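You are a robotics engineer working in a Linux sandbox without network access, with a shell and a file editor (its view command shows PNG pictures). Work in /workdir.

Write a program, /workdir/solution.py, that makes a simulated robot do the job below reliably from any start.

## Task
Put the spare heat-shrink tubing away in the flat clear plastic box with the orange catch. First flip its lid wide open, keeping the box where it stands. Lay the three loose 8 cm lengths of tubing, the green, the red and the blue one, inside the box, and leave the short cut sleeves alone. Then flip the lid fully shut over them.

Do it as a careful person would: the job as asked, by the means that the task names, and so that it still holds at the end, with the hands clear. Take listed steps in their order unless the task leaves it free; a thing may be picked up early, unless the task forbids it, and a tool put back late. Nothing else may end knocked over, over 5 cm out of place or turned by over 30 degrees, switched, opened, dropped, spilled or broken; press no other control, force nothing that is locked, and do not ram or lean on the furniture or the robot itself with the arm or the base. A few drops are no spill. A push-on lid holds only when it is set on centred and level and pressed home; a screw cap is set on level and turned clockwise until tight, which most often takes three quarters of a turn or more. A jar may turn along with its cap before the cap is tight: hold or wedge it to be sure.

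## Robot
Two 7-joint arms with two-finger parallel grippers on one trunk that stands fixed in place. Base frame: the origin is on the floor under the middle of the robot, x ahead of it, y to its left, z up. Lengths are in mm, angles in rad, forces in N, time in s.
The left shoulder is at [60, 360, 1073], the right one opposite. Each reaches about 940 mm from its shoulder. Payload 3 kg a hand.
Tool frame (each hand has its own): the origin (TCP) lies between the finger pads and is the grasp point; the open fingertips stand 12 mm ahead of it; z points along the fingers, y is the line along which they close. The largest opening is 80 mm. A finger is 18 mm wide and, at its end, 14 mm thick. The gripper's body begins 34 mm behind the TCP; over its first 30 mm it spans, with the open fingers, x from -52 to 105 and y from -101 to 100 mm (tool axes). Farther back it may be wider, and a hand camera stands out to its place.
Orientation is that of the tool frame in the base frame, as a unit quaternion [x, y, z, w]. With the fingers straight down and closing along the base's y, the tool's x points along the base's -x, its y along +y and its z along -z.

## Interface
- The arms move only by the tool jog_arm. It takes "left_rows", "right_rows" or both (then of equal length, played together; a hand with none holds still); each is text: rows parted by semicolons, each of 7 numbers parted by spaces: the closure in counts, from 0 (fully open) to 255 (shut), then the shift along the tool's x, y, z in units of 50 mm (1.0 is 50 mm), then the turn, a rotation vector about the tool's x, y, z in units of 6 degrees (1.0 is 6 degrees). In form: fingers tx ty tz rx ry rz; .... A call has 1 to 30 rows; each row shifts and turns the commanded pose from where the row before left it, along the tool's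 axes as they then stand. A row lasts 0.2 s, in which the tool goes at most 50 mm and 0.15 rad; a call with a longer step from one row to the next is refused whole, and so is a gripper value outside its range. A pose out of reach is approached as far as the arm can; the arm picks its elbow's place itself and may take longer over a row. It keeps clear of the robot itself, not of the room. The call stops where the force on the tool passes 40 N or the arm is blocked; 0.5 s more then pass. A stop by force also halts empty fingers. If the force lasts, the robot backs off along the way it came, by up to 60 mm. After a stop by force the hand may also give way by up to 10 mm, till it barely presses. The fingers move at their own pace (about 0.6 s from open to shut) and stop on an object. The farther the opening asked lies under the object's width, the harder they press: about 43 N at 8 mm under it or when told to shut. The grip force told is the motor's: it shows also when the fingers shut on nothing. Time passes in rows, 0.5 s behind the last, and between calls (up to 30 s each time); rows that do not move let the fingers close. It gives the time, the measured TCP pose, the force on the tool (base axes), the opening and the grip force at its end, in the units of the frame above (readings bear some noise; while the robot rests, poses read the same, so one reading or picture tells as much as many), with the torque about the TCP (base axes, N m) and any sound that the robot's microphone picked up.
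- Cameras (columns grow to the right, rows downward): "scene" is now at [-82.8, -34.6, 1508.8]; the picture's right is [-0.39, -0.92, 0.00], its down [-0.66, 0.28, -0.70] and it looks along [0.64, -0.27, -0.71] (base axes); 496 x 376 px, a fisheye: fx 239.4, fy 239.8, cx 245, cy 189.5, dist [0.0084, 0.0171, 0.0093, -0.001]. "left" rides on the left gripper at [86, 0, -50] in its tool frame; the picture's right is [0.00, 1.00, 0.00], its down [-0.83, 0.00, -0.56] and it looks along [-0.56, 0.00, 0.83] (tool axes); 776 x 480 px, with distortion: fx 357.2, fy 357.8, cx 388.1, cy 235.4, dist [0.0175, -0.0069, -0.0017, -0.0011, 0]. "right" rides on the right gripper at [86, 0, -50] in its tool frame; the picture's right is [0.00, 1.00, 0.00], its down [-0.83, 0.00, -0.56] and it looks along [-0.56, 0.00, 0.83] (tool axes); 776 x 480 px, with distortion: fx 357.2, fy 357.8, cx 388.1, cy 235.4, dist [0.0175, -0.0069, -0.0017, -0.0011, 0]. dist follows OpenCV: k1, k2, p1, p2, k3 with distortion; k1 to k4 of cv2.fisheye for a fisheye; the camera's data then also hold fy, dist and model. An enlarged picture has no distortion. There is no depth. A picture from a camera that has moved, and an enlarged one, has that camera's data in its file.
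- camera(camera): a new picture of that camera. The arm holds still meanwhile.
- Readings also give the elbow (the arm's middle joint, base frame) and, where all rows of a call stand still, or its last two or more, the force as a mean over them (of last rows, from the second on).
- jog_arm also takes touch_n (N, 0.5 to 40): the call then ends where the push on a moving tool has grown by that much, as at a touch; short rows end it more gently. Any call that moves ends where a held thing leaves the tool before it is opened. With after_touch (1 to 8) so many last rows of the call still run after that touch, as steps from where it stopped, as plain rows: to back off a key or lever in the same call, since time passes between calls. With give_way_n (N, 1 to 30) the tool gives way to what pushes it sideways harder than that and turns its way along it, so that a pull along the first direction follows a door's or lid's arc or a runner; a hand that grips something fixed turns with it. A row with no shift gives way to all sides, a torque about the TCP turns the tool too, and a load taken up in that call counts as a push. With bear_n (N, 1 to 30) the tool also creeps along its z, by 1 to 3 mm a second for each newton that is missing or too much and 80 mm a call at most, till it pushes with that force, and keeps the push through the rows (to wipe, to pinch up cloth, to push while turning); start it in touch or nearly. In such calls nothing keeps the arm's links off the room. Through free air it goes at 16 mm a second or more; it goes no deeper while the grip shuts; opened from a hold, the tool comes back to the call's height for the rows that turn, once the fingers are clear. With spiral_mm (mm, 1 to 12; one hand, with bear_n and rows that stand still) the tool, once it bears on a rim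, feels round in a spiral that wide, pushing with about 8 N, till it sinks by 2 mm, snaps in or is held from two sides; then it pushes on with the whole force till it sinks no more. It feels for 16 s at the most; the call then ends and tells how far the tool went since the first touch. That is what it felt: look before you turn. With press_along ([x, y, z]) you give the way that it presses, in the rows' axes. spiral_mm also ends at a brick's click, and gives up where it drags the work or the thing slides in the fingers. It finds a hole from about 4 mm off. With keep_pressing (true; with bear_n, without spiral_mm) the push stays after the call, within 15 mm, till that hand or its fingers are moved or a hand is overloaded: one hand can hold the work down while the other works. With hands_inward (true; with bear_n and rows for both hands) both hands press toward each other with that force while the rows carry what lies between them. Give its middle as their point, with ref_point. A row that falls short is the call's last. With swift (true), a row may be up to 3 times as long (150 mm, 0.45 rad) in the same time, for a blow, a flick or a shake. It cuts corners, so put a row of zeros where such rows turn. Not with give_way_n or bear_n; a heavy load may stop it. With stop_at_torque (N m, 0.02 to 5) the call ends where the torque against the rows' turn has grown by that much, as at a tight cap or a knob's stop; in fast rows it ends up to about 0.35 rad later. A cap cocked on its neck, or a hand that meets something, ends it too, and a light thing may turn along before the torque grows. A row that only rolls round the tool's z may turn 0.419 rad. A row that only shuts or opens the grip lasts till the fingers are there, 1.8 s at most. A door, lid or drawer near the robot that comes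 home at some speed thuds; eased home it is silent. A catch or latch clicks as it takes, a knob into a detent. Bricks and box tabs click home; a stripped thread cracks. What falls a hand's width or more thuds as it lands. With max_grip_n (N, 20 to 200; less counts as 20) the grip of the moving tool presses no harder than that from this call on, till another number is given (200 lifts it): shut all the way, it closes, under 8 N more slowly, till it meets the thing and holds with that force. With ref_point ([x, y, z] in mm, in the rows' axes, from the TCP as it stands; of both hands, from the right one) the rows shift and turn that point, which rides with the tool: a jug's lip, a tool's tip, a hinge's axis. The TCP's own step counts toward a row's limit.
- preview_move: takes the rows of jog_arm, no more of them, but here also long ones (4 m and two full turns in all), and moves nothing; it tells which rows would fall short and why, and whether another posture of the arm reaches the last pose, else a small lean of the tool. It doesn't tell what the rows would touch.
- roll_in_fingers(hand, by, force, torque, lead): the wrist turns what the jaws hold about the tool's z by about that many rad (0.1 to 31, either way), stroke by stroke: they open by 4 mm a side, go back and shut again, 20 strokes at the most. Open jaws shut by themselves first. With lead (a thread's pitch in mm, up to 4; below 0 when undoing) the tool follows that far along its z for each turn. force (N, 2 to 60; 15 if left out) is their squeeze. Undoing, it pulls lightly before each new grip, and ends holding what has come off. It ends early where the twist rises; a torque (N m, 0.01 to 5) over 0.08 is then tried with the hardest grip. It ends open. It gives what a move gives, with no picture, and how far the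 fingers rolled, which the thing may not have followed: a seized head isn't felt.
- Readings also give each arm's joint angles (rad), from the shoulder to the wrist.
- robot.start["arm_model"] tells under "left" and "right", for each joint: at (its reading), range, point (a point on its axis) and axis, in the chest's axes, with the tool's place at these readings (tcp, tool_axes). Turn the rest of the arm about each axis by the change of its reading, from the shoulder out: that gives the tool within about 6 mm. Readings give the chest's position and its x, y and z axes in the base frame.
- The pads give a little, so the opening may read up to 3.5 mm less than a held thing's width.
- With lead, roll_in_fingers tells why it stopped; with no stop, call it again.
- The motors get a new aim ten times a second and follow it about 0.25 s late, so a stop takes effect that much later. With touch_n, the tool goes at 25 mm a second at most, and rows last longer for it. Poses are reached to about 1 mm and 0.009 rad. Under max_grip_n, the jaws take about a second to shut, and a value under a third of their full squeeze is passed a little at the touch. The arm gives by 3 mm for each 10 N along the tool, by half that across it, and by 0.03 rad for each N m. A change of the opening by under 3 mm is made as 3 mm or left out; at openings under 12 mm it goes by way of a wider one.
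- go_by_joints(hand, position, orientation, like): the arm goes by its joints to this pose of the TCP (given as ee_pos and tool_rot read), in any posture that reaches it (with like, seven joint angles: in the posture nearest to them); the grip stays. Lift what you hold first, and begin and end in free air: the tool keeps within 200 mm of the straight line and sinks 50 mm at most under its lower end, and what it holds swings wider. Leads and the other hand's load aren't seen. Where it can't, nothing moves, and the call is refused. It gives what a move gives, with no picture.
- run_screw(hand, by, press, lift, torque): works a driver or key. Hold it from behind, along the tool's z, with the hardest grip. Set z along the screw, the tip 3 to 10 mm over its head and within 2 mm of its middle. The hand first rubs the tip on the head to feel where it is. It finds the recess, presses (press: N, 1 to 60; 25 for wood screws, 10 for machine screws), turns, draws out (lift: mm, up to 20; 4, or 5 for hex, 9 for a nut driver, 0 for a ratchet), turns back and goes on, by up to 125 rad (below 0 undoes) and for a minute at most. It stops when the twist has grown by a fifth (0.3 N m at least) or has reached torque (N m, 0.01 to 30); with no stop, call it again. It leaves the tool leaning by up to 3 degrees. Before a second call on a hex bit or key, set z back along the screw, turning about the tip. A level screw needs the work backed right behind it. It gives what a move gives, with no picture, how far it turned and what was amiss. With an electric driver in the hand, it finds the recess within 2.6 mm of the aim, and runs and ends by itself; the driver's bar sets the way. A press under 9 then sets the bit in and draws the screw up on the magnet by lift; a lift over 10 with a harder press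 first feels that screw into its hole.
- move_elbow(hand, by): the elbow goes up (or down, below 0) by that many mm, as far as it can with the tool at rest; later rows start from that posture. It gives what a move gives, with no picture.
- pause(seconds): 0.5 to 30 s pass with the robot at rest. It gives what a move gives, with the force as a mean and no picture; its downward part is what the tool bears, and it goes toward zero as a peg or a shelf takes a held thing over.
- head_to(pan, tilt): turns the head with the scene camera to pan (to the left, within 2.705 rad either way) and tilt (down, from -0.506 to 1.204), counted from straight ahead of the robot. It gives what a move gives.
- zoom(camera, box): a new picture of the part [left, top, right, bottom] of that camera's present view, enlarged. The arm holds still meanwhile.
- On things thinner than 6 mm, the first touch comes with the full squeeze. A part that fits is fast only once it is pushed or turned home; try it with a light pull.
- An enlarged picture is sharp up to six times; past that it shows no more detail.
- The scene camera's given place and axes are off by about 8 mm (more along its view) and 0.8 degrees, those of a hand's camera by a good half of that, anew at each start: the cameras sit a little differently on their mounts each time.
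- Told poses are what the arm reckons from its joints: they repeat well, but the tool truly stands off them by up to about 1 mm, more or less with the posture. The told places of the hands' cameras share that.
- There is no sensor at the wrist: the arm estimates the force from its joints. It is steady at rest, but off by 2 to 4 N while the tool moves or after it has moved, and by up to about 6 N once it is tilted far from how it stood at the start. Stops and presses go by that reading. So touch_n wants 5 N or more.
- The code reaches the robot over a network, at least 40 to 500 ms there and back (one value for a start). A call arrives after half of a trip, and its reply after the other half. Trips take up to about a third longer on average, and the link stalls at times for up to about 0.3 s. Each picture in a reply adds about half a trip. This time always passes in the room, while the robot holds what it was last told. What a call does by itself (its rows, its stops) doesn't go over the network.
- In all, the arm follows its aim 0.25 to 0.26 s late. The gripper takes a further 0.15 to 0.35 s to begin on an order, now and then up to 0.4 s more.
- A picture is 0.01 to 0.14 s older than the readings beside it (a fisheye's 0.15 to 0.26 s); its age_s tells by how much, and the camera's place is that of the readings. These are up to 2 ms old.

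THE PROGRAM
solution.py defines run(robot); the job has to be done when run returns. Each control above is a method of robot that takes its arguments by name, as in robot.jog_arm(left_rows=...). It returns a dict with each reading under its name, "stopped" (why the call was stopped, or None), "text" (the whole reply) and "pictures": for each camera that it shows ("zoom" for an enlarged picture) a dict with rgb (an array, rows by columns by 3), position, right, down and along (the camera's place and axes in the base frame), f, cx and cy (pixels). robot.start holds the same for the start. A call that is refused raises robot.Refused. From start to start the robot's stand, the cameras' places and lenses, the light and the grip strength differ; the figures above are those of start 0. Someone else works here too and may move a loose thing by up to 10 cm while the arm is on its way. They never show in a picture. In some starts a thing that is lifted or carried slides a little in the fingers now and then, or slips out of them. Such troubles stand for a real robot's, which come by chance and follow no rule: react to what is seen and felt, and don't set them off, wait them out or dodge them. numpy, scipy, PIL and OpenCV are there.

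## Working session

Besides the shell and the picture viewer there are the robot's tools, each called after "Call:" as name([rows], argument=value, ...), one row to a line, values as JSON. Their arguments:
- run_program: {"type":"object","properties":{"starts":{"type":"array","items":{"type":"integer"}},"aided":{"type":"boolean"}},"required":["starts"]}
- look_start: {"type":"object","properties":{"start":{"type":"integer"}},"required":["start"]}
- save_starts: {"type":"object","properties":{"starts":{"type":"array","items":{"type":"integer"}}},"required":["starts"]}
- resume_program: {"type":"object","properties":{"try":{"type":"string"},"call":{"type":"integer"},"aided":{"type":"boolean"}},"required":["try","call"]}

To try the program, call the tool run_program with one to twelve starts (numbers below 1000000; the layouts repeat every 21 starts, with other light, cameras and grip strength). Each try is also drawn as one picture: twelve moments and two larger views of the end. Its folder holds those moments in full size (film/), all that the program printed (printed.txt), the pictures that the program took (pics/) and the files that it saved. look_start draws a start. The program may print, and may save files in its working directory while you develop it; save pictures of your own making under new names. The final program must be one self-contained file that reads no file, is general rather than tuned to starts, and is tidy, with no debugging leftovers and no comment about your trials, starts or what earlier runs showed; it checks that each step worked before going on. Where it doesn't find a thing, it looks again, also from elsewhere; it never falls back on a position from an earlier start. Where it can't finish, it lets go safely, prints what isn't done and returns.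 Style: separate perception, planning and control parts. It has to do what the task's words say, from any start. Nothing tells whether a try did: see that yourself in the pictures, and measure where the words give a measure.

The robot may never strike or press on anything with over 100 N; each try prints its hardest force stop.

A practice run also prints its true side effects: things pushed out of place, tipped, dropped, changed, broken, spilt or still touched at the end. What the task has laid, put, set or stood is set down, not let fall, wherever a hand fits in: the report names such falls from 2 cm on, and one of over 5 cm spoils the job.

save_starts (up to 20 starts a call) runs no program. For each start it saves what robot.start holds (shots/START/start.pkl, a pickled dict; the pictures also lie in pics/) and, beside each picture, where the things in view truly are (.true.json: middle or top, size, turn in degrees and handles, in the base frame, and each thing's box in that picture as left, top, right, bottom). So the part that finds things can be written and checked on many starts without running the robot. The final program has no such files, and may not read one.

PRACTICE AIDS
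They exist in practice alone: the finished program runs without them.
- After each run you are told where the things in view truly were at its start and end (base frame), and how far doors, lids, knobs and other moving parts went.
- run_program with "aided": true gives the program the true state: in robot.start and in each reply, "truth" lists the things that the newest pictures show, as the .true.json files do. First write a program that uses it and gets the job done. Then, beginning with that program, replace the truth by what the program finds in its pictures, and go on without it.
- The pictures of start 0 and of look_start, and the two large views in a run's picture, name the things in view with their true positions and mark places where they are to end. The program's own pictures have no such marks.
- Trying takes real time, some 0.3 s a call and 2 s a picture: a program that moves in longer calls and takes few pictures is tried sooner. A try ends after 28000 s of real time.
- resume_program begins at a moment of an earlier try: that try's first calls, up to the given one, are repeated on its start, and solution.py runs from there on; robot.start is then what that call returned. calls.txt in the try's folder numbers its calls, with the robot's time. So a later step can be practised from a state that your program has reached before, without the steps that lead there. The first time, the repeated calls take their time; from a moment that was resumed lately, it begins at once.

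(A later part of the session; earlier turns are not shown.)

```bash
cd /workdir && cat runs/014_start6/log.txt | sed 's/array//g; s/np.float64//g' | cut -c1-200
```

```text
discover (([745.9, -52.9, 785.8]), -0.31617240967619864, (19.0)) cpu0.1
calibrate ((0.23), (([749.2, -51.1, 797.5]), (-0.1), (18.6)), [([-0.2,  4.8, -7.7, -0.3,  0.2, -0.1]), ([ 0.9, -0.6,  6.4,  0.3,  0.2, -0.1])]) cpu0.1
measure_box (('right',), True, (([749.3, -51.1, 797.5]), (-0.1), (18.6))) cpu0.0
measure_box (('right',), True, (([749.3, -51.2, 797.5]), (-0.1), (18.7))) cpu0.0
feel (True, ([ 0.5,  0.2, 10.1]), None) cpu0.0
bear ((6.0,), (834.0), None) cpu0.0
calibrate ((0.17), (([749.4, -51. , 799.6]), (-0.1), (18.5)), [([-0.3,  5.9, -9. , -0.3,  0.2, -0.1]), ([ 1. ,  0.6,  5.1,  0.2,  0.1, -0.1])]) cpu0.0
measure_box (('right',), True, (([750.5, -52.2, 799.6]), (-0.0), (18.0))) cpu0.0
measure_box (('right',), True, (([752.9, -52. , 799.6]), (0.7), (106.0))) cpu0.1
search ('green', ([ 769.7, -271.4,  803.2]), (78.9685613331935)) cpu0.1
hover ('right', ([ 755.2, -271.3,  813.2]), 0, 12, 26.0) cpu0.0
feel (True, ([-0.3,  0.2,  5.1]), None) cpu0.0
pick (7.2, ([-12.1,  -0.3,  13.9])) cpu0.1
plan_lay (([  0. , -18. ,  14.6]), 37, 7.2) cpu0.2
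measure_box (('left',), True, (([752.8, -51.3, 799.6]), (0.7), (105.6))) cpu0.0
slide [ 0.8  0.6 -0. ]
plan_lay (([  0. , -18. ,  14.7]), 37, 7.2) cpu0.1
feel (False, ([-0. , -0.9, -0.6]), None) cpu0.0
look_inside {'green'} cpu0.1
search ('red', ([769.7, 168.5, 802.3]), (79.29137463615676)) cpu0.2
hover ('left', ([755.2, 168.5, 813.2]), 0, 12, 26.0) cpu0.1
feel (True, ([0.3, 0.3, 4.5]), None) cpu0.0
pick (5.2, ([-11.4,  -0.4,  14. ])) cpu0.1
plan_lay (([-0. , 15. , 14.7]), 37, 5.2) cpu0.1
measure_box (('right',), True, (([753. , -52.1, 799.6]), (0.6), (105.7))) cpu0.1
slide [ 0.8  0.6 -0. ]
plan_lay (([ 0. , 15. , 14.8]), 37, 5.2) cpu0.2
feel (False, ([-0. , -0.1,  0.3]), None) cpu0.0
look_inside {'green', 'red'} cpu0.1
hover ('right', ([ 848.2, -224. ,  813.2]), 90, 12, 26.0) cpu0.0
feel (True, ([-0.6, -0.4,  5.1]), None) cpu0.0
pick (5.2, ([-12.2,   0.2,  15.3])) cpu0.1
plan_lay (([ 0. ,  0. , 19.7]), 37, 5.2) cpu0.2
measure_box (('left',), True, (([753. , -51.5, 799.6]), (0.6), (105.5))) cpu0.0
slide [-0.8 -0.6 -0. ]
plan_lay (([ 0. ,  0. , 19.8]), 37, 5.2) cpu0.2
feel (False, ([ 0.1,  0.8, -0.6]), None) cpu0.0
look_inside {'blue', 'green', 'red'} cpu0.1
measure_box (('right',), True, (([752.8, -52.2, 799.6]), (0.7), (106.0))) cpu0.0
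measure_box (('right',), True, (([752.7, -52.2, 799.6]), (0.8), (106.0))) cpu0.1
feel (True, ([ 0.2, -0. ,  7.9]), None) cpu0.0
bear ((6.0,), (833.3), None) cpu0.0
calibrate ((0.16), (([749.3, -51. , 799.5]), (-0.1), (18.5)), [([-0.3,  5.9, -8.9, -0.3,  0.2, -0.1]), ([ 1. ,  0.5,  5.1,  0.2,  0.1, -0.1])]) cpu0.1
measure_box (('right',), True, (([753.6, -52.8, 799.5]), (0.8), (106.0))) cpu0.0
measure_box (('right',), True, (([755.8, -52.9, 799.5]), (0.4), (24.4))) cpu0.0
measure_box (('left',), True, (([755.8, -52.7, 799.5]), (0.3), (4.9))) cpu0.0
feel (True, ([-0.1,  0. , 10.6]), None) cpu0.0
bear ((10.0,), (840.4), 'click') cpu0.0
measure_box (('right',), True, (([756.2, -53.1, 799.5]), (0.4), (0.1))) cpu0.0
```

View /workdir/runs/014_start6/film.png

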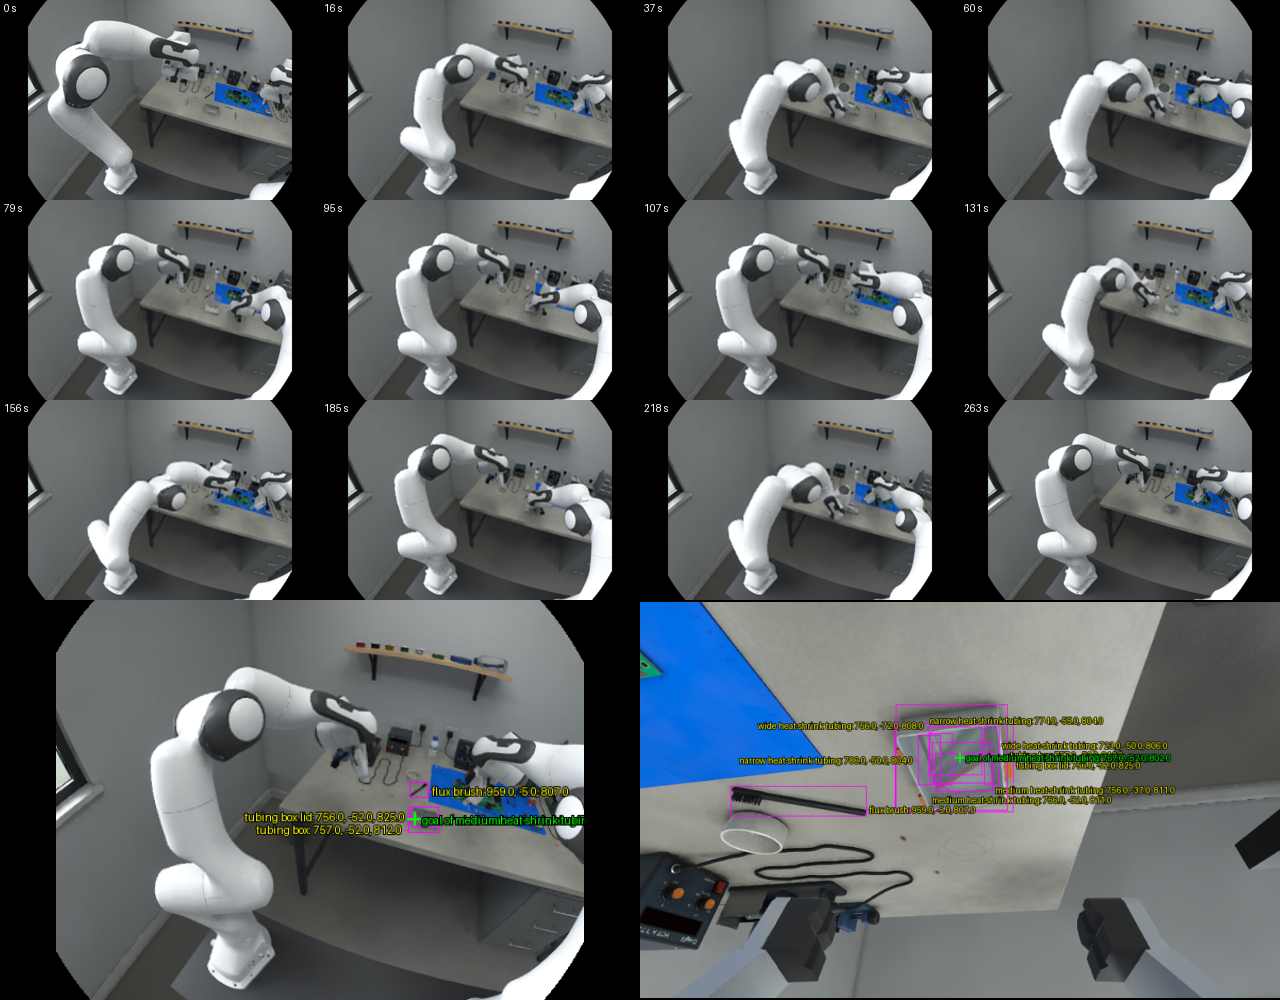

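Call:
run_program(starts=[100,101,102,103,104,105,106,107,108,109])

```text
start 100: the program ran to its end; ended at 202 s after 156 calls; force stops 0; side effects: none; picture: runs/015_start100/film.png
truly, at the start (base frame, mm): tubing box lid middle [701.0, 0.0, 841.0], turned to 18.6 degrees (shut 0.0, open 110.0); wide heat-shrink tubing middle [720.0, -220.0, 803.0], turned -90.0 degrees; tubing box top [700.0, 0.0, 802.0], turned -90.0 degrees; medium heat-shrink tubing middle [720.0, 220.0, 803.0], turned -90.0 degrees; medium heat-shrink tubing middle [800.0, -160.0, 803.0], turned 0.0 degrees; tweezers leaf middle [873.0, -266.0, 807.0], turned to 5.0 degrees (shut 5.0, open 0.0); wide heat-shrink tubing middle [666.0, 2.0, 806.0], turned 1.0 degrees; fine heat-shrink sleeve middle [860.0, -352.0, 803.0], turned -15.0 degrees; curved tweezers middle [873.0, -266.0, 803.0], turned -90.0 degrees; tubing box middle [700.0, 0.0, 812.0], turned -90.0 degrees; thin heat-shrink sleeve middle [866.0, -382.0, 803.0], turned -125.0 degrees; narrow heat-shrink tubing middle [717.0, -4.0, 804.0], turned 1.0 degrees; narrow heat-shrink tubing middle [729.0, 1.0, 804.0], turned 0.0 degrees; thin heat-shrink sleeve middle [888.0, -352.0, 803.0], turned -70.0 degrees; wide heat-shrink sleeve middle [884.0, -422.0, 805.0], turned -80.0 degrees; wide heat-shrink sleeve middle [868.0, -460.0, 805.0], turned -25.0 degrees
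truly, at the end (base frame, mm): tubing box lid middle [711.0, 2.0, 825.0], turned to -0.0 degrees (shut 0.0, open 110.0); wide heat-shrink tubing middle [713.0, -14.0, 811.0], turned -53.0 degrees; tubing box top [713.0, 2.0, 802.0], turned -85.0 degrees; medium heat-shrink tubing middle [710.0, 17.0, 811.0], turned -54.0 degrees; medium heat-shrink tubing middle [711.0, 4.0, 811.0], turned -54.0 degrees; tubing box middle [713.0, 2.0, 812.0], turned -85.0 degrees; wide heat-shrink tubing middle [678.0, 1.0, 806.0], turned 5.0 degrees; narrow heat-shrink tubing middle [729.0, 0.0, 804.0], turned 6.0 degrees; narrow heat-shrink tubing middle [741.0, 6.0, 804.0], turned 5.0 degrees; tweezers leaf middle [873.0, -266.0, 807.0], turned to 5.0 degrees (shut 5.0, open 0.0); curved tweezers middle [873.0, -266.0, 803.0], turned -90.0 degrees; video chip middle [959.0, -178.0, 811.0], turned -90.0 degrees; flux brush middle [909.0, 45.0, 807.0], turned -28.0 degrees; fine heat-shrink sleeve middle [860.0, -352.0, 803.0], turned -15.0 degrees; thin heat-shrink sleeve middle [888.0, -352.0, 803.0], turned -70.0 degrees; upright blue capacitor middle [1013.0, -189.0, 824.0], turned to -0.0 degrees (shut 0.0, open 68.0)
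truly, parts that move: tubing box lid turns from 0 (shut) to 110 (open) degrees: 18.6 at the start, -0 to 104.1 on the way, -0 at the end; tweezers leaf turns from 5 (shut) to 0 (open) degrees: 5 at the start, 5 to 5 on the way, 5 at the end; upright blue capacitor turns from 0 (shut) to 68 (open) degrees: -0 at the start, -0 to -0 on the way, -0 at the end; phase trimmer wheel turns from -130 (shut) to 130 (open) degrees: -0 at the start, -0 to -0 on the way, -0 at the end
Done: the three tubes lie in the box and its lid is shut.

start 101: the program ran to its end; ended at 202 s after 155 calls; force stops 0; side effects: none; picture: runs/015_start101/film.png
truly, at the start (base frame, mm): tubing box lid middle [701.0, 0.0, 841.0], turned to 18.6 degrees (shut 0.0, open 110.0); wide heat-shrink tubing middle [720.0, -220.0, 803.0], turned -90.0 degrees; tubing box top [700.0, 0.0, 802.0], turned -90.0 degrees; medium heat-shrink tubing middle [720.0, 220.0, 803.0], turned -90.0 degrees; medium heat-shrink tubing middle [800.0, -160.0, 803.0], turned 0.0 degrees; wide heat-shrink tubing middle [666.0, 2.0, 806.0], turned 1.0 degrees; tubing box middle [700.0, 0.0, 812.0], turned -90.0 degrees; narrow heat-shrink tubing middle [717.0, -4.0, 804.0], turned 1.0 degrees; narrow heat-shrink tubing middle [729.0, 1.0, 804.0], turned 0.0 degrees; tweezers leaf middle [873.0, -266.0, 807.0], turned to 5.0 degrees (shut 5.0, open 0.0)
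truly, at the end (base frame, mm): tubing box lid middle [705.0, -2.0, 825.0], turned to -0.0 degrees (shut 0.0, open 110.0); wide heat-shrink tubing middle [707.0, -23.0, 809.0], turned -46.0 degrees; tubing box top [706.0, -2.0, 802.0], turned -90.0 degrees; medium heat-shrink tubing middle [705.0, 12.0, 811.0], turned -59.0 degrees; medium heat-shrink tubing middle [705.0, -1.0, 811.0], turned -58.0 degrees; tubing box middle [706.0, -2.0, 812.0], turned -90.0 degrees; wide heat-shrink tubing middle [672.0, 0.0, 806.0], turned 1.0 degrees; narrow heat-shrink tubing middle [723.0, -5.0, 804.0], turned 1.0 degrees; narrow heat-shrink tubing middle [735.0, 0.0, 804.0], turned 0.0 degrees; tweezers leaf middle [873.0, -266.0, 807.0], turned to 5.0 degrees (shut 5.0, open 0.0); curved tweezers middle [873.0, -266.0, 803.0], turned -90.0 degrees; video chip middle [959.0, -178.0, 811.0], turned -90.0 degrees; fine heat-shrink sleeve middle [860.0, -352.0, 803.0], turned -15.0 degrees; flux brush middle [909.0, 45.0, 807.0], turned -28.0 degrees; thin heat-shrink sleeve middle [888.0, -352.0, 803.0], turned -70.0 degrees; phase trimmer wheel middle [986.0, -250.0, 810.0], turned to -0.0 degrees (shut -130.0, open 130.0)
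truly, parts that move: tubing box lid turns from 0 (shut) to 110 (open) degrees: 18.6 at the start, -0 to 105.7 on the way, -0 at the end; tweezers leaf turns from 5 (shut) to 0 (open) degrees: 5 at the start, 5 to 5 on the way, 5 at the end; upright blue capacitor turns from 0 (shut) to 68 (open) degrees: -0 at the start, -0 to -0 on the way, -0 at the end; phase trimmer wheel turns from -130 (shut) to 130 (open) degrees: -0 at the start, -0 to -0 on the way, -0 at the end
Done: the three tubes lie in the box and its lid is shut.

start 102: the program ran to its end; ended at 247 s after 163 calls; force stops 0; side effects: none; picture: runs/015_start102/film.png
truly, at the start (base frame, mm): tubing box lid middle [701.0, 0.0, 841.0], turned to 18.6 degrees (shut 0.0, open 110.0); wide heat-shrink tubing middle [720.0, -220.0, 803.0], turned -90.0 degrees; tubing box top [700.0, 0.0, 802.0], turned -90.0 degrees; medium heat-shrink tubing middle [720.0, 220.0, 803.0], turned -90.0 degrees; medium heat-shrink tubing middle [800.0, -160.0, 803.0], turned 0.0 degrees; wide heat-shrink tubing middle [666.0, 2.0, 806.0], turned 1.0 degrees; tubing box middle [700.0, 0.0, 812.0], turned -90.0 degrees; narrow heat-shrink tubing middle [717.0, -3.0, 804.0], turned 1.0 degrees; narrow heat-shrink tubing middle [729.0, 2.0, 804.0], turned 0.0 degrees
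truly, at the end (base frame, mm): tubing box lid middle [705.0, 0.0, 825.0], turned to -0.0 degrees (shut 0.0, open 110.0); wide heat-shrink tubing middle [707.0, -20.0, 809.0], turned -45.0 degrees; tubing box top [707.0, 0.0, 802.0], turned -89.0 degrees; medium heat-shrink tubing middle [705.0, 14.0, 811.0], turned -57.0 degrees; medium heat-shrink tubing middle [706.0, 0.0, 811.0], turned -57.0 degrees; wide heat-shrink tubing middle [672.0, 1.0, 806.0], turned 2.0 degrees; tubing box middle [707.0, 0.0, 812.0], turned -89.0 degrees; narrow heat-shrink tubing middle [736.0, 2.0, 804.0], turned 1.0 degrees; narrow heat-shrink tubing middle [724.0, -3.0, 804.0], turned 3.0 degrees; tweezers leaf middle [873.0, -266.0, 807.0], turned to 5.0 degrees (shut 5.0, open 0.0); flux brush middle [909.0, 45.0, 807.0], turned -28.0 degrees; curved tweezers middle [873.0, -266.0, 803.0], turned -90.0 degrees; solvent dish middle [1000.0, 85.0, 815.0], turned -90.0 degrees; processor chip middle [950.0, -342.0, 811.0], turned -90.0 degrees; wand cable middle [998.0, 239.0, 807.0]; video chip middle [959.0, -178.0, 811.0], turned -90.0 degrees
truly, parts that move: tubing box lid turns from 0 (shut) to 110 (open) degrees: 18.6 at the start, -0 to 104.8 on the way, -0 at the end; tweezers leaf turns from 5 (shut) to 0 (open) degrees: 5 at the start, 5 to 5 on the way, 5 at the end; upright blue capacitor turns from 0 (shut) to 68 (open) degrees: -0 at the start, -0 to -0 on the way, -0 at the end; phase trimmer wheel turns from -130 (shut) to 130 (open) degrees: -0 at the start, -0 to -0 on the way, -0 at the end
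Could not shut the lid: the right hand did not arrive (it fell short)
Done: the three tubes lie in the box and its lid is shut.

start 103: the program ran to its end; ended at 259 s after 160 calls; force stops 0; side effects: none; picture: runs/015_start103/film.png
truly, at the start (base frame, mm): tubing box lid middle [701.0, 0.0, 841.0], turned to 18.6 degrees (shut 0.0, open 110.0); wide heat-shrink tubing middle [720.0, -220.0, 803.0], turned -90.0 degrees; tubing box top [700.0, 0.0, 802.0], turned -90.0 degrees; medium heat-shrink tubing middle [720.0, 220.0, 803.0], turned -90.0 degrees; medium heat-shrink tubing middle [800.0, -160.0, 803.0], turned 0.0 degrees; fine heat-shrink sleeve middle [860.0, -352.0, 803.0], turned -15.0 degrees; tweezers leaf middle [873.0, -266.0, 807.0], turned to 5.0 degrees (shut 5.0, open 0.0); curved tweezers middle [873.0, -266.0, 803.0], turned -90.0 degrees; thin heat-shrink sleeve middle [866.0, -382.0, 803.0], turned -125.0 degrees; thin heat-shrink sleeve middle [888.0, -352.0, 803.0], turned -70.0 degrees; wide heat-shrink tubing middle [666.0, 2.0, 806.0], turned 1.0 degrees; tubing box middle [700.0, 0.0, 812.0], turned -90.0 degrees; wide heat-shrink sleeve middle [884.0, -422.0, 805.0], turned -80.0 degrees; narrow heat-shrink tubing middle [717.0, -4.0, 804.0], turned 1.0 degrees; wide heat-shrink sleeve middle [868.0, -460.0, 805.0], turned -25.0 degrees; narrow heat-shrink tubing middle [729.0, 1.0, 804.0], turned 0.0 degrees
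truly, at the end (base frame, mm): tubing box lid middle [707.0, 0.0, 825.0], turned to -0.0 degrees (shut 0.0, open 110.0); wide heat-shrink tubing middle [707.0, -18.0, 808.0], turned -47.0 degrees; tubing box top [708.0, 0.0, 802.0], turned -89.0 degrees; medium heat-shrink tubing middle [706.0, 14.0, 811.0], turned -58.0 degrees; medium heat-shrink tubing middle [706.0, -1.0, 811.0], turned -58.0 degrees; wide heat-shrink tubing middle [673.0, 1.0, 806.0], turned 1.0 degrees; tubing box middle [708.0, 0.0, 812.0], turned -89.0 degrees; narrow heat-shrink tubing middle [737.0, 2.0, 804.0], turned 1.0 degrees; narrow heat-shrink tubing middle [724.0, -3.0, 804.0], turned 2.0 degrees; tweezers leaf middle [873.0, -266.0, 807.0], turned to 5.0 degrees (shut 5.0, open 0.0); flux brush middle [909.0, 45.0, 807.0], turned -28.0 degrees; curved tweezers middle [873.0, -266.0, 803.0], turned -90.0 degrees; thin heat-shrink sleeve middle [888.0, -352.0, 803.0], turned -70.0 degrees; wide heat-shrink sleeve middle [884.0, -422.0, 805.0], turned -80.0 degrees; solvent dish middle [1000.0, 85.0, 815.0], turned -90.0 degrees; wide heat-shrink sleeve middle [868.0, -460.0, 805.0], turned -25.0 degrees
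truly, parts that move: tubing box lid turns from 0 (shut) to 110 (open) degrees: 18.6 at the start, -0 to 105.9 on the way, -0 at the end; tweezers leaf turns from 5 (shut) to 0 (open) degrees: 5 at the start, 5 to 5 on the way, 5 at the end; upright blue capacitor turns from 0 (shut) to 68 (open) degrees: -0 at the start, -0 to -0 on the way, -0 at the end; phase trimmer wheel turns from -130 (shut) to 130 (open) degrees: -0 at the start, -0 to -0 on the way, -0 at the end
Could not shut the lid: the right hand did not arrive (it fell short)
Done: the three tubes lie in the box and its lid is shut.

start 104: the program ran to its end; ended at 234 s after 196 calls; force stops 0; side effects: none; picture: runs/015_start104/film.png
truly, at the start (base frame, mm): tubing box lid middle [701.0, 0.0, 841.0], turned to 18.6 degrees (shut 0.0, open 110.0); wide heat-shrink tubing middle [720.0, -220.0, 803.0], turned -90.0 degrees; tubing box top [700.0, 0.0, 802.0], turned -90.0 degrees; medium heat-shrink tubing middle [720.0, 220.0, 803.0], turned -90.0 degrees; medium heat-shrink tubing middle [800.0, -160.0, 803.0], turned 0.0 degrees; tweezers leaf middle [873.0, -266.0, 807.0], turned to 5.0 degrees (shut 5.0, open 0.0); fine heat-shrink sleeve middle [860.0, -352.0, 803.0], turned -15.0 degrees; curved tweezers middle [873.0, -266.0, 803.0], turned -90.0 degrees; thin heat-shrink sleeve middle [866.0, -382.0, 803.0], turned -125.0 degrees; wide heat-shrink tubing middle [666.0, 2.0, 806.0], turned 1.0 degrees; thin heat-shrink sleeve middle [888.0, -352.0, 803.0], turned -70.0 degrees; tubing box middle [700.0, 0.0, 812.0], turned -90.0 degrees; narrow heat-shrink tubing middle [717.0, -4.0, 804.0], turned 1.0 degrees; narrow heat-shrink tubing middle [729.0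, 1.0, 804.0], turned 0.0 degrees; wide heat-shrink sleeve middle [884.0, -422.0, 805.0], turned -80.0 degrees; wide heat-shrink sleeve middle [868.0, -460.0, 805.0], turned -25.0 degrees
truly, at the end (base frame, mm): tubing box lid middle [705.0, -1.0, 825.0], turned to -0.0 degrees (shut 0.0, open 110.0); wide heat-shrink tubing middle [705.0, -21.0, 808.0], turned -43.0 degrees; tubing box top [707.0, -1.0, 802.0], turned -90.0 degrees; medium heat-shrink tubing middle [706.0, 17.0, 811.0], turned -59.0 degrees; medium heat-shrink tubing middle [707.0, 0.0, 811.0], turned -58.0 degrees; tubing box middle [707.0, -1.0, 812.0], turned -90.0 degrees; wide heat-shrink tubing middle [672.0, 1.0, 806.0], turned 1.0 degrees; narrow heat-shrink tubing middle [723.0, -4.0, 804.0], turned 2.0 degrees; narrow heat-shrink tubing middle [736.0, 1.0, 804.0], turned 0.0 degrees; tweezers leaf middle [873.0, -266.0, 807.0], turned to 5.0 degrees (shut 5.0, open 0.0); curved tweezers middle [873.0, -266.0, 803.0], turned -90.0 degrees; video chip middle [959.0, -178.0, 811.0], turned -90.0 degrees; flux brush middle [909.0, 45.0, 807.0], turned -28.0 degrees; phase trimmer wheel middle [986.0, -250.0, 810.0], turned to -0.0 degrees (shut -130.0, open 130.0); upright blue capacitor middle [1013.0, -189.0, 824.0], turned to -0.0 degrees (shut 0.0, open 68.0); bus buffer chip middle [979.0, -281.0, 811.0], turned -90.0 degrees
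truly, parts that move: tubing box lid turns from 0 (shut) to 110 (open) degrees: 18.6 at the start, -0 to 107.5 on the way, -0 at the end; tweezers leaf turns from 5 (shut) to 0 (open) degrees: 5 at the start, 5 to 5 on the way, 5 at the end; upright blue capacitor turns from 0 (shut) to 68 (open) degrees: -0 at the start, -0 to -0 on the way, -0 at the end; phase trimmer wheel turns from -130 (shut) to 130 (open) degrees: -0 at the start, -0 to -0 on the way, -0 at the end
Could not put the blue tube away: no hand can get at it
Done: the three tubes lie in the box and its lid is shut.

start 105: the program ran to its end; ended at 242 s after 160 calls; force stops 0; side effects: none; picture: runs/015_start105/film.png
truly, at the start (base frame, mm): tubing box lid middle [751.0, -50.0, 841.0], turned to 18.6 degrees (shut 0.0, open 110.0); wide heat-shrink tubing middle [770.0, -270.0, 803.0], turned -90.0 degrees; tubing box top [750.0, -50.0, 802.0], turned -90.0 degrees; medium heat-shrink tubing middle [770.0, 170.0, 803.0], turned -90.0 degrees; medium heat-shrink tubing middle [850.0, -210.0, 803.0], turned 0.0 degrees; wide heat-shrink tubing middle [716.0, -48.0, 806.0], turned 1.0 degrees; tubing box middle [750.0, -50.0, 812.0], turned -90.0 degrees; narrow heat-shrink tubing middle [767.0, -53.0, 804.0], turned 1.0 degrees; narrow heat-shrink tubing middle [779.0, -48.0, 804.0], turned 0.0 degrees; tweezers leaf middle [923.0, -316.0, 807.0], turned to 5.0 degrees (shut 5.0, open 0.0); curved tweezers middle [923.0, -316.0, 803.0], turned -90.0 degrees
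truly, at the end (base frame, mm): tubing box lid middle [758.0, -51.0, 825.0], turned to -0.0 degrees (shut 0.0, open 110.0); wide heat-shrink tubing middle [767.0, -81.0, 809.0], turned -48.0 degrees; tubing box top [760.0, -51.0, 802.0], turned -89.0 degrees; medium heat-shrink tubing middle [760.0, -44.0, 810.0], turned -56.0 degrees; medium heat-shrink tubing middle [760.0, -53.0, 810.0], turned -57.0 degrees; tubing box middle [760.0, -51.0, 812.0], turned -89.0 degrees; wide heat-shrink tubing middle [729.0, -59.0, 806.0], turned 2.0 degrees; narrow heat-shrink tubing middle [777.0, -55.0, 804.0], turned 2.0 degrees; narrow heat-shrink tubing middle [794.0, -55.0, 804.0], turned 1.0 degrees; tweezers leaf middle [923.0, -316.0, 807.0], turned to 5.0 degrees (shut 5.0, open 0.0); flux brush middle [959.0, -5.0, 807.0], turned -28.0 degrees; curved tweezers middle [923.0, -316.0, 803.0], turned -90.0 degrees; solvent dish middle [1050.0, 35.0, 815.0], turned -90.0 degrees; wand cable middle [1048.0, 189.0, 807.0]; video chip middle [1009.0, -228.0, 811.0], turned -90.0 degrees; bus buffer chip middle [1029.0, -330.0, 811.0], turned -90.0 degrees
truly, parts that move: tubing box lid turns from 0 (shut) to 110 (open) degrees: 18.6 at the start, -0 to 104.9 on the way, -0 at the end; tweezers leaf turns from 5 (shut) to 0 (open) degrees: 5 at the start, 5 to 5 on the way, 5 at the end; upright blue capacitor turns from 0 (shut) to 68 (open) degrees: -0 at the start, -0 to -0 on the way, -0 at the end; phase trimmer wheel turns from -130 (shut) to 130 (open) degrees: -0 at the start, -0 to -0 on the way, -0 at the end
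Could not shut the lid: the right hand did not arrive (it fell short)
Done: the three tubes lie in the box and its lid is shut.

start 106: the program ran to its end; ended at 220 s after 155 calls; force stops 0; side effects: none; picture: runs/015_start106/film.png
truly, at the start (base frame, mm): tubing box lid middle [701.0, 50.0, 841.0], turned to 18.6 degrees (shut 0.0, open 110.0); wide heat-shrink tubing middle [720.0, -170.0, 803.0], turned -90.0 degrees; tubing box top [700.0, 50.0, 802.0], turned -90.0 degrees; medium heat-shrink tubing middle [720.0, 270.0, 803.0], turned -90.0 degrees; medium heat-shrink tubing middle [800.0, -110.0, 803.0], turned 0.0 degrees; tweezers leaf middle [873.0, -216.0, 807.0], turned to 5.0 degrees (shut 5.0, open 0.0); curved tweezers middle [873.0, -216.0, 803.0], turned -90.0 degrees; fine heat-shrink sleeve middle [860.0, -302.0, 803.0], turned -15.0 degrees; thin heat-shrink sleeve middle [866.0, -332.0, 803.0], turned -125.0 degrees; wide heat-shrink tubing middle [666.0, 52.0, 806.0], turned 1.0 degrees; thin heat-shrink sleeve middle [888.0, -302.0, 803.0], turned -70.0 degrees; tubing box middle [700.0, 50.0, 812.0], turned -90.0 degrees; narrow heat-shrink tubing middle [717.0, 46.0, 804.0], turned 1.0 degrees; narrow heat-shrink tubing middle [729.0, 51.0, 804.0], turned 0.0 degrees; wide heat-shrink sleeve middle [884.0, -372.0, 805.0], turned -80.0 degrees; wide heat-shrink sleeve middle [868.0, -410.0, 805.0], turned -25.0 degrees
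truly, at the end (base frame, mm): tubing box lid middle [706.0, 50.0, 825.0], turned to -0.0 degrees (shut 0.0, open 110.0); wide heat-shrink tubing middle [707.0, 31.0, 808.0], turned -45.0 degrees; tubing box top [708.0, 50.0, 802.0], turned -91.0 degrees; medium heat-shrink tubing middle [706.0, 64.0, 811.0], turned -59.0 degrees; medium heat-shrink tubing middle [704.0, 52.0, 811.0], turned -55.0 degrees; tubing box middle [708.0, 50.0, 812.0], turned -91.0 degrees; wide heat-shrink tubing middle [673.0, 52.0, 806.0], turned 0.0 degrees; narrow heat-shrink tubing middle [724.0, 46.0, 804.0], turned 1.0 degrees; narrow heat-shrink tubing middle [737.0, 51.0, 804.0], turned 0.0 degrees; tweezers leaf middle [873.0, -216.0, 807.0], turned to 5.0 degrees (shut 5.0, open 0.0); curved tweezers middle [873.0, -216.0, 803.0], turned -90.0 degrees; fine heat-shrink sleeve middle [860.0, -302.0, 803.0], turned -15.0 degrees; flux brush middle [909.0, 95.0, 807.0], turned -28.0 degrees; thin heat-shrink sleeve middle [888.0, -302.0, 803.0], turned -70.0 degrees; phase trimmer wheel middle [986.0, -200.0, 810.0], turned to -0.0 degrees (shut -130.0, open 130.0); bus buffer chip middle [979.0, -231.0, 811.0], turned -90.0 degrees
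truly, parts that move: tubing box lid turns from 0 (shut) to 110 (open) degrees: 18.6 at the start, -0 to 105.9 on the way, -0 at the end; tweezers leaf turns from 5 (shut) to 0 (open) degrees: 5 at the start, 5 to 5 on the way, 5 at the end; upright blue capacitor turns from 0 (shut) to 68 (open) degrees: -0 at the start, -0 to -0 on the way, -0 at the end; phase trimmer wheel turns from -130 (shut) to 130 (open) degrees: -0 at the start, -0 to -0 on the way, -0 at the end
Done: the three tubes lie in the box and its lid is shut.

start 107: the program ran to its end; ended at 208 s after 160 calls; force stops 0; side effects: none; picture: runs/015_start107/film.png
truly, at the start (base frame, mm): tubing box lid middle [701.0, 0.0, 841.0], turned to 18.6 degrees (shut 0.0, open 110.0); wide heat-shrink tubing middle [720.0, -220.0, 803.0], turned -90.0 degrees; tubing box top [700.0, 0.0, 802.0], turned -90.0 degrees; medium heat-shrink tubing middle [720.0, 220.0, 803.0], turned -90.0 degrees; medium heat-shrink tubing middle [800.0, -160.0, 803.0], turned 0.0 degrees; wide heat-shrink tubing middle [666.0, 2.0, 806.0], turned 1.0 degrees; tubing box middle [700.0, 0.0, 812.0], turned -90.0 degrees; narrow heat-shrink tubing middle [717.0, -4.0, 804.0], turned 1.0 degrees; narrow heat-shrink tubing middle [729.0, 1.0, 804.0], turned 0.0 degrees
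truly, at the end (base frame, mm): tubing box lid middle [705.0, 1.0, 825.0], turned to -0.0 degrees (shut 0.0, open 110.0); wide heat-shrink tubing middle [707.0, -16.0, 811.0], turned -50.0 degrees; tubing box top [706.0, 1.0, 802.0], turned -89.0 degrees; medium heat-shrink tubing middle [706.0, 11.0, 811.0], turned -57.0 degrees; medium heat-shrink tubing middle [705.0, 2.0, 811.0], turned -57.0 degrees; tubing box middle [706.0, 1.0, 812.0], turned -89.0 degrees; wide heat-shrink tubing middle [675.0, -2.0, 806.0], turned 3.0 degrees; narrow heat-shrink tubing middle [723.0, -2.0, 804.0], turned 3.0 degrees; narrow heat-shrink tubing middle [739.0, 0.0, 804.0], turned 2.0 degrees; tweezers leaf middle [873.0, -266.0, 807.0], turned to 5.0 degrees (shut 5.0, open 0.0); flux brush middle [909.0, 45.0, 807.0], turned -28.0 degrees; curved tweezers middle [873.0, -266.0, 803.0], turned -90.0 degrees; solvent dish middle [1000.0, 85.0, 815.0], turned -90.0 degrees; processor chip middle [949.0, -342.0, 811.0], turned -90.0 degrees; wand cable middle [998.0, 239.0, 807.0]; video chip middle [959.0, -178.0, 811.0], turned -90.0 degrees
truly, parts that move: tubing box lid turns from 0 (shut) to 110 (open) degrees: 18.6 at the start, -0 to 104.4 on the way, -0 at the end; tweezers leaf turns from 5 (shut) to 0 (open) degrees: 5 at the start, 5 to 5 on the way, 5 at the end; upright blue capacitor turns from 0 (shut) to 68 (open) degrees: -0 at the start, -0 to -0 on the way, -0 at the end; phase trimmer wheel turns from -130 (shut) to 130 (open) degrees: -0 at the start, -0 to -0 on the way, -0 at the end
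Could not shut the lid: the right hand did not arrive (it fell short)
Done: the three tubes lie in the box and its lid is shut.

start 108: the program ran to its end; ended at 215 s after 161 calls; force stops 0; side effects: none; picture: runs/015_start108/film.png
truly, at the start (base frame, mm): tubing box lid middle [751.0, -50.0, 841.0], turned to 18.6 degrees (shut 0.0, open 110.0); wide heat-shrink tubing middle [770.0, -270.0, 803.0], turned -90.0 degrees; tubing box top [750.0, -50.0, 802.0], turned -90.0 degrees; medium heat-shrink tubing middle [770.0, 170.0, 803.0], turned -90.0 degrees; medium heat-shrink tubing middle [850.0, -210.0, 803.0], turned 0.0 degrees; wide heat-shrink tubing middle [716.0, -48.0, 806.0], turned 1.0 degrees; tubing box middle [750.0, -50.0, 812.0], turned -90.0 degrees; narrow heat-shrink tubing middle [767.0, -54.0, 804.0], turned 1.0 degrees; narrow heat-shrink tubing middle [779.0, -49.0, 804.0], turned 0.0 degrees; tweezers leaf middle [923.0, -316.0, 807.0], turned to 5.0 degrees (shut 5.0, open 0.0); curved tweezers middle [923.0, -316.0, 803.0], turned -90.0 degrees; fine heat-shrink sleeve middle [910.0, -402.0, 803.0], turned -15.0 degrees
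truly, at the end (base frame, mm): tubing box lid middle [754.0, -51.0, 825.0], turned to -0.0 degrees (shut 0.0, open 110.0); wide heat-shrink tubing middle [756.0, -71.0, 809.0], turned -47.0 degrees; tubing box top [755.0, -51.0, 802.0], turned -90.0 degrees; medium heat-shrink tubing middle [750.0, -32.0, 805.0], turned 148.0 degrees; medium heat-shrink tubing middle [762.0, -57.0, 808.0], turned 126.0 degrees; wide heat-shrink tubing middle [719.0, -49.0, 806.0], turned -1.0 degrees; tubing box middle [755.0, -51.0, 812.0], turned -90.0 degrees; narrow heat-shrink tubing middle [784.0, -50.0, 804.0], turned 0.0 degrees; narrow heat-shrink tubing middle [772.0, -55.0, 804.0], turned 1.0 degrees; flux brush middle [959.0, -5.0, 807.0], turned -28.0 degrees; tweezers leaf middle [923.0, -316.0, 807.0], turned to 5.0 degrees (shut 5.0, open 0.0); curved tweezers middle [923.0, -316.0, 803.0], turned -90.0 degrees; thin heat-shrink sleeve middle [938.0, -402.0, 803.0], turned -70.0 degrees; wide heat-shrink sleeve middle [934.0, -472.0, 805.0], turned -80.0 degrees; solvent dish middle [1050.0, 35.0, 815.0], turned -90.0 degrees; wide heat-shrink sleeve middle [918.0, -510.0, 805.0], turned -25.0 degrees
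truly, parts that move: tubing box lid turns from 0 (shut) to 110 (open) degrees: 18.6 at the start, -0 to 106.9 on the way, -0 at the end; tweezers leaf turns from 5 (shut) to 0 (open) degrees: 5 at the start, 5 to 5 on the way, 5 at the end; upright blue capacitor turns from 0 (shut) to 68 (open) degrees: -0 at the start, -0 to -0 on the way, -0 at the end; phase trimmer wheel turns from -130 (shut) to 130 (open) degrees: -0 at the start, -0 to -0 on the way, -0 at the end
Could not shut the lid: the right hand did not arrive (it fell short)
Done: the three tubes lie in the box and its lid is shut.

start 109: the program ran to its end; ended at 253 s after 155 calls; force stops 0; side effects: none; picture: runs/015_start109/film.png
truly, at the start (base frame, mm): tubing box lid middle [701.0, 50.0, 841.0], turned to 18.6 degrees (shut 0.0, open 110.0); wide heat-shrink tubing middle [720.0, -170.0, 803.0], turned -90.0 degrees; tubing box top [700.0, 50.0, 802.0], turned -90.0 degrees; medium heat-shrink tubing middle [720.0, 270.0, 803.0], turned -90.0 degrees; medium heat-shrink tubing middle [800.0, -110.0, 803.0], turned 0.0 degrees; wide heat-shrink tubing middle [666.0, 52.0, 806.0], turned 1.0 degrees; tubing box middle [700.0, 50.0, 812.0], turned -90.0 degrees; narrow heat-shrink tubing middle [717.0, 46.0, 804.0], turned 1.0 degrees; narrow heat-shrink tubing middle [729.0, 51.0, 804.0], turned 0.0 degrees; flux brush middle [909.0, 95.0, 807.0], turned -28.0 degrees
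truly, at the end (base frame, mm): tubing box lid middle [706.0, 49.0, 825.0], turned to -0.0 degrees (shut 0.0, open 110.0); wide heat-shrink tubing middle [705.0, 32.0, 811.0], turned -59.0 degrees; tubing box top [707.0, 49.0, 802.0], turned -91.0 degrees; medium heat-shrink tubing middle [706.0, 64.0, 811.0], turned -59.0 degrees; medium heat-shrink tubing middle [704.0, 50.0, 811.0], turned -59.0 degrees; tubing box middle [707.0, 49.0, 812.0], turned -91.0 degrees; wide heat-shrink tubing middle [673.0, 52.0, 806.0], turned 0.0 degrees; narrow heat-shrink tubing middle [724.0, 46.0, 804.0], turned 1.0 degrees; narrow heat-shrink tubing middle [736.0, 50.0, 804.0], turned -1.0 degrees; tweezers leaf middle [873.0, -216.0, 807.0], turned to 5.0 degrees (shut 5.0, open 0.0); curved tweezers middle [873.0, -216.0, 803.0], turned -90.0 degrees; video chip middle [959.0, -128.0, 811.0], turned -90.0 degrees; flux brush middle [909.0, 95.0, 807.0], turned -28.0 degrees; phase trimmer wheel middle [986.0, -200.0, 810.0], turned to -0.0 degrees (shut -130.0, open 130.0); upright blue capacitor middle [1013.0, -139.0, 824.0], turned to -0.0 degrees (shut 0.0, open 68.0); bus buffer chip middle [979.0, -231.0, 811.0], turned -90.0 degrees
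truly, parts that move: tubing box lid turns from 0 (shut) to 110 (open) degrees: 18.6 at the start, -0 to 105.8 on the way, -0 at the end; tweezers leaf turns from 5 (shut) to 0 (open) degrees: 5 at the start, 5 to 5 on the way, 5 at the end; upright blue capacitor turns from 0 (shut) to 68 (open) degrees: -0 at the start, -0 to -0 on the way, -0 at the end; phase trimmer wheel turns from -130 (shut) to 130 (open) degrees: -0 at the start, -0 to -0 on the way, -0 at the end
Done: the three tubes lie in the box and its lid is shut.
```

```bash
cd /workdir; ls; ls runs; wc -l parts/*; cat build.sh; cat dev/trace.py
```

```text
build.sh
dev
m.py
mont.py
parts
parts_old
pics
runs
shots
solution.py
start0
summ.py
v
003_start2
004_start2
005_start5
006_start0
006_start1
006_start3
006_start4
006_start7
006_start8
007_start3
008_start3
009_start3
009_start4
010_start3
011_start3
012_start3
013_start0
013_start1
013_start2
013_start4
013_start5
013_start6
013_start7
013_start8
014_start6
015_start100
015_start101
015_start102
015_start103
015_start104
015_start105
015_start106
015_start107
015_start108
015_start109
  170 parts/a_model.py
  248 parts/b_percept.py
  230 parts/c_plan.py
  146 parts/d_control.py
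  322 parts/e_job.py
 1116 total
cat parts/a_model.py parts/b_percept.py parts/c_plan.py parts/d_control.py parts/e_job.py "$@" > solution.py && python -c "import solution"


import pickle,sys,time
np.set_printoptions(precision=1,suppress=True)
_log=open('log.txt','w') if __name__!='solution' or True else None
def _w(*a): print(*a,file=_log,flush=True)
def _wrap(cls,name,show):
    f=getattr(cls,name)
    def g(self,*a,**k):
        t=time.process_time()
        try: r=f(self,*a,**k)
        except Exception as e: _w(name,'EXC',repr(e)); raise
        _w(name,show(self,a,r),'cpu%.1f'%(time.process_time()-t)); return r
    setattr(cls,name,g)
_b=lambda s:(s.box.origin,round(s.box.yaw,1),round(s.box.lid,1))
_wrap(Job,'discover',lambda s,a,r:(r.origin,r.yaw,r.lid))
_wrap(Job,'calibrate',lambda s,a,r:(round(r,2),_b(s),[e.mount for e in s.eyes.values()]))
_wrap(Job,'measure_box',lambda s,a,r:(a,r,_b(s)))
_wrap(Job,'search',lambda s,a,r:(r.colour,r.centre,span(r.ends)))
_wrap(Job,'hover',lambda s,a,r:(r.hand,r.pose.position,round(r.pose.yaw),r.pose.pitch,r.opening))
_wrap(Job,'pick',lambda s,a,r:(r[0].reading('grip_width'),r[1].centre))
_wrap(Job,'plan_lay',lambda s,a,r:(s.box.to_box(r[0].to_world(a[1].centre)),round(r[0].yaw),a[0].reading('grip_width')))
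_wrap(Job,'look_inside',lambda s,a,r:s.inside)
_wrap(Arm,'feel',lambda s,a,r:(r,s.position-a[0].position,s.link.readings.get('heard')))
_wrap(Arm,'bear',lambda s,a,r:(a,s.position[2],s.link.readings.get('heard')))
_wrap(Arm,'shove',lambda s,a,r:(a,s.position[2],s.link.readings.get('heard')))
_sl=slide_in_hand
def slide_in_hand(p,t):
    r=_sl(p,t); _w('slide',r); return r
```

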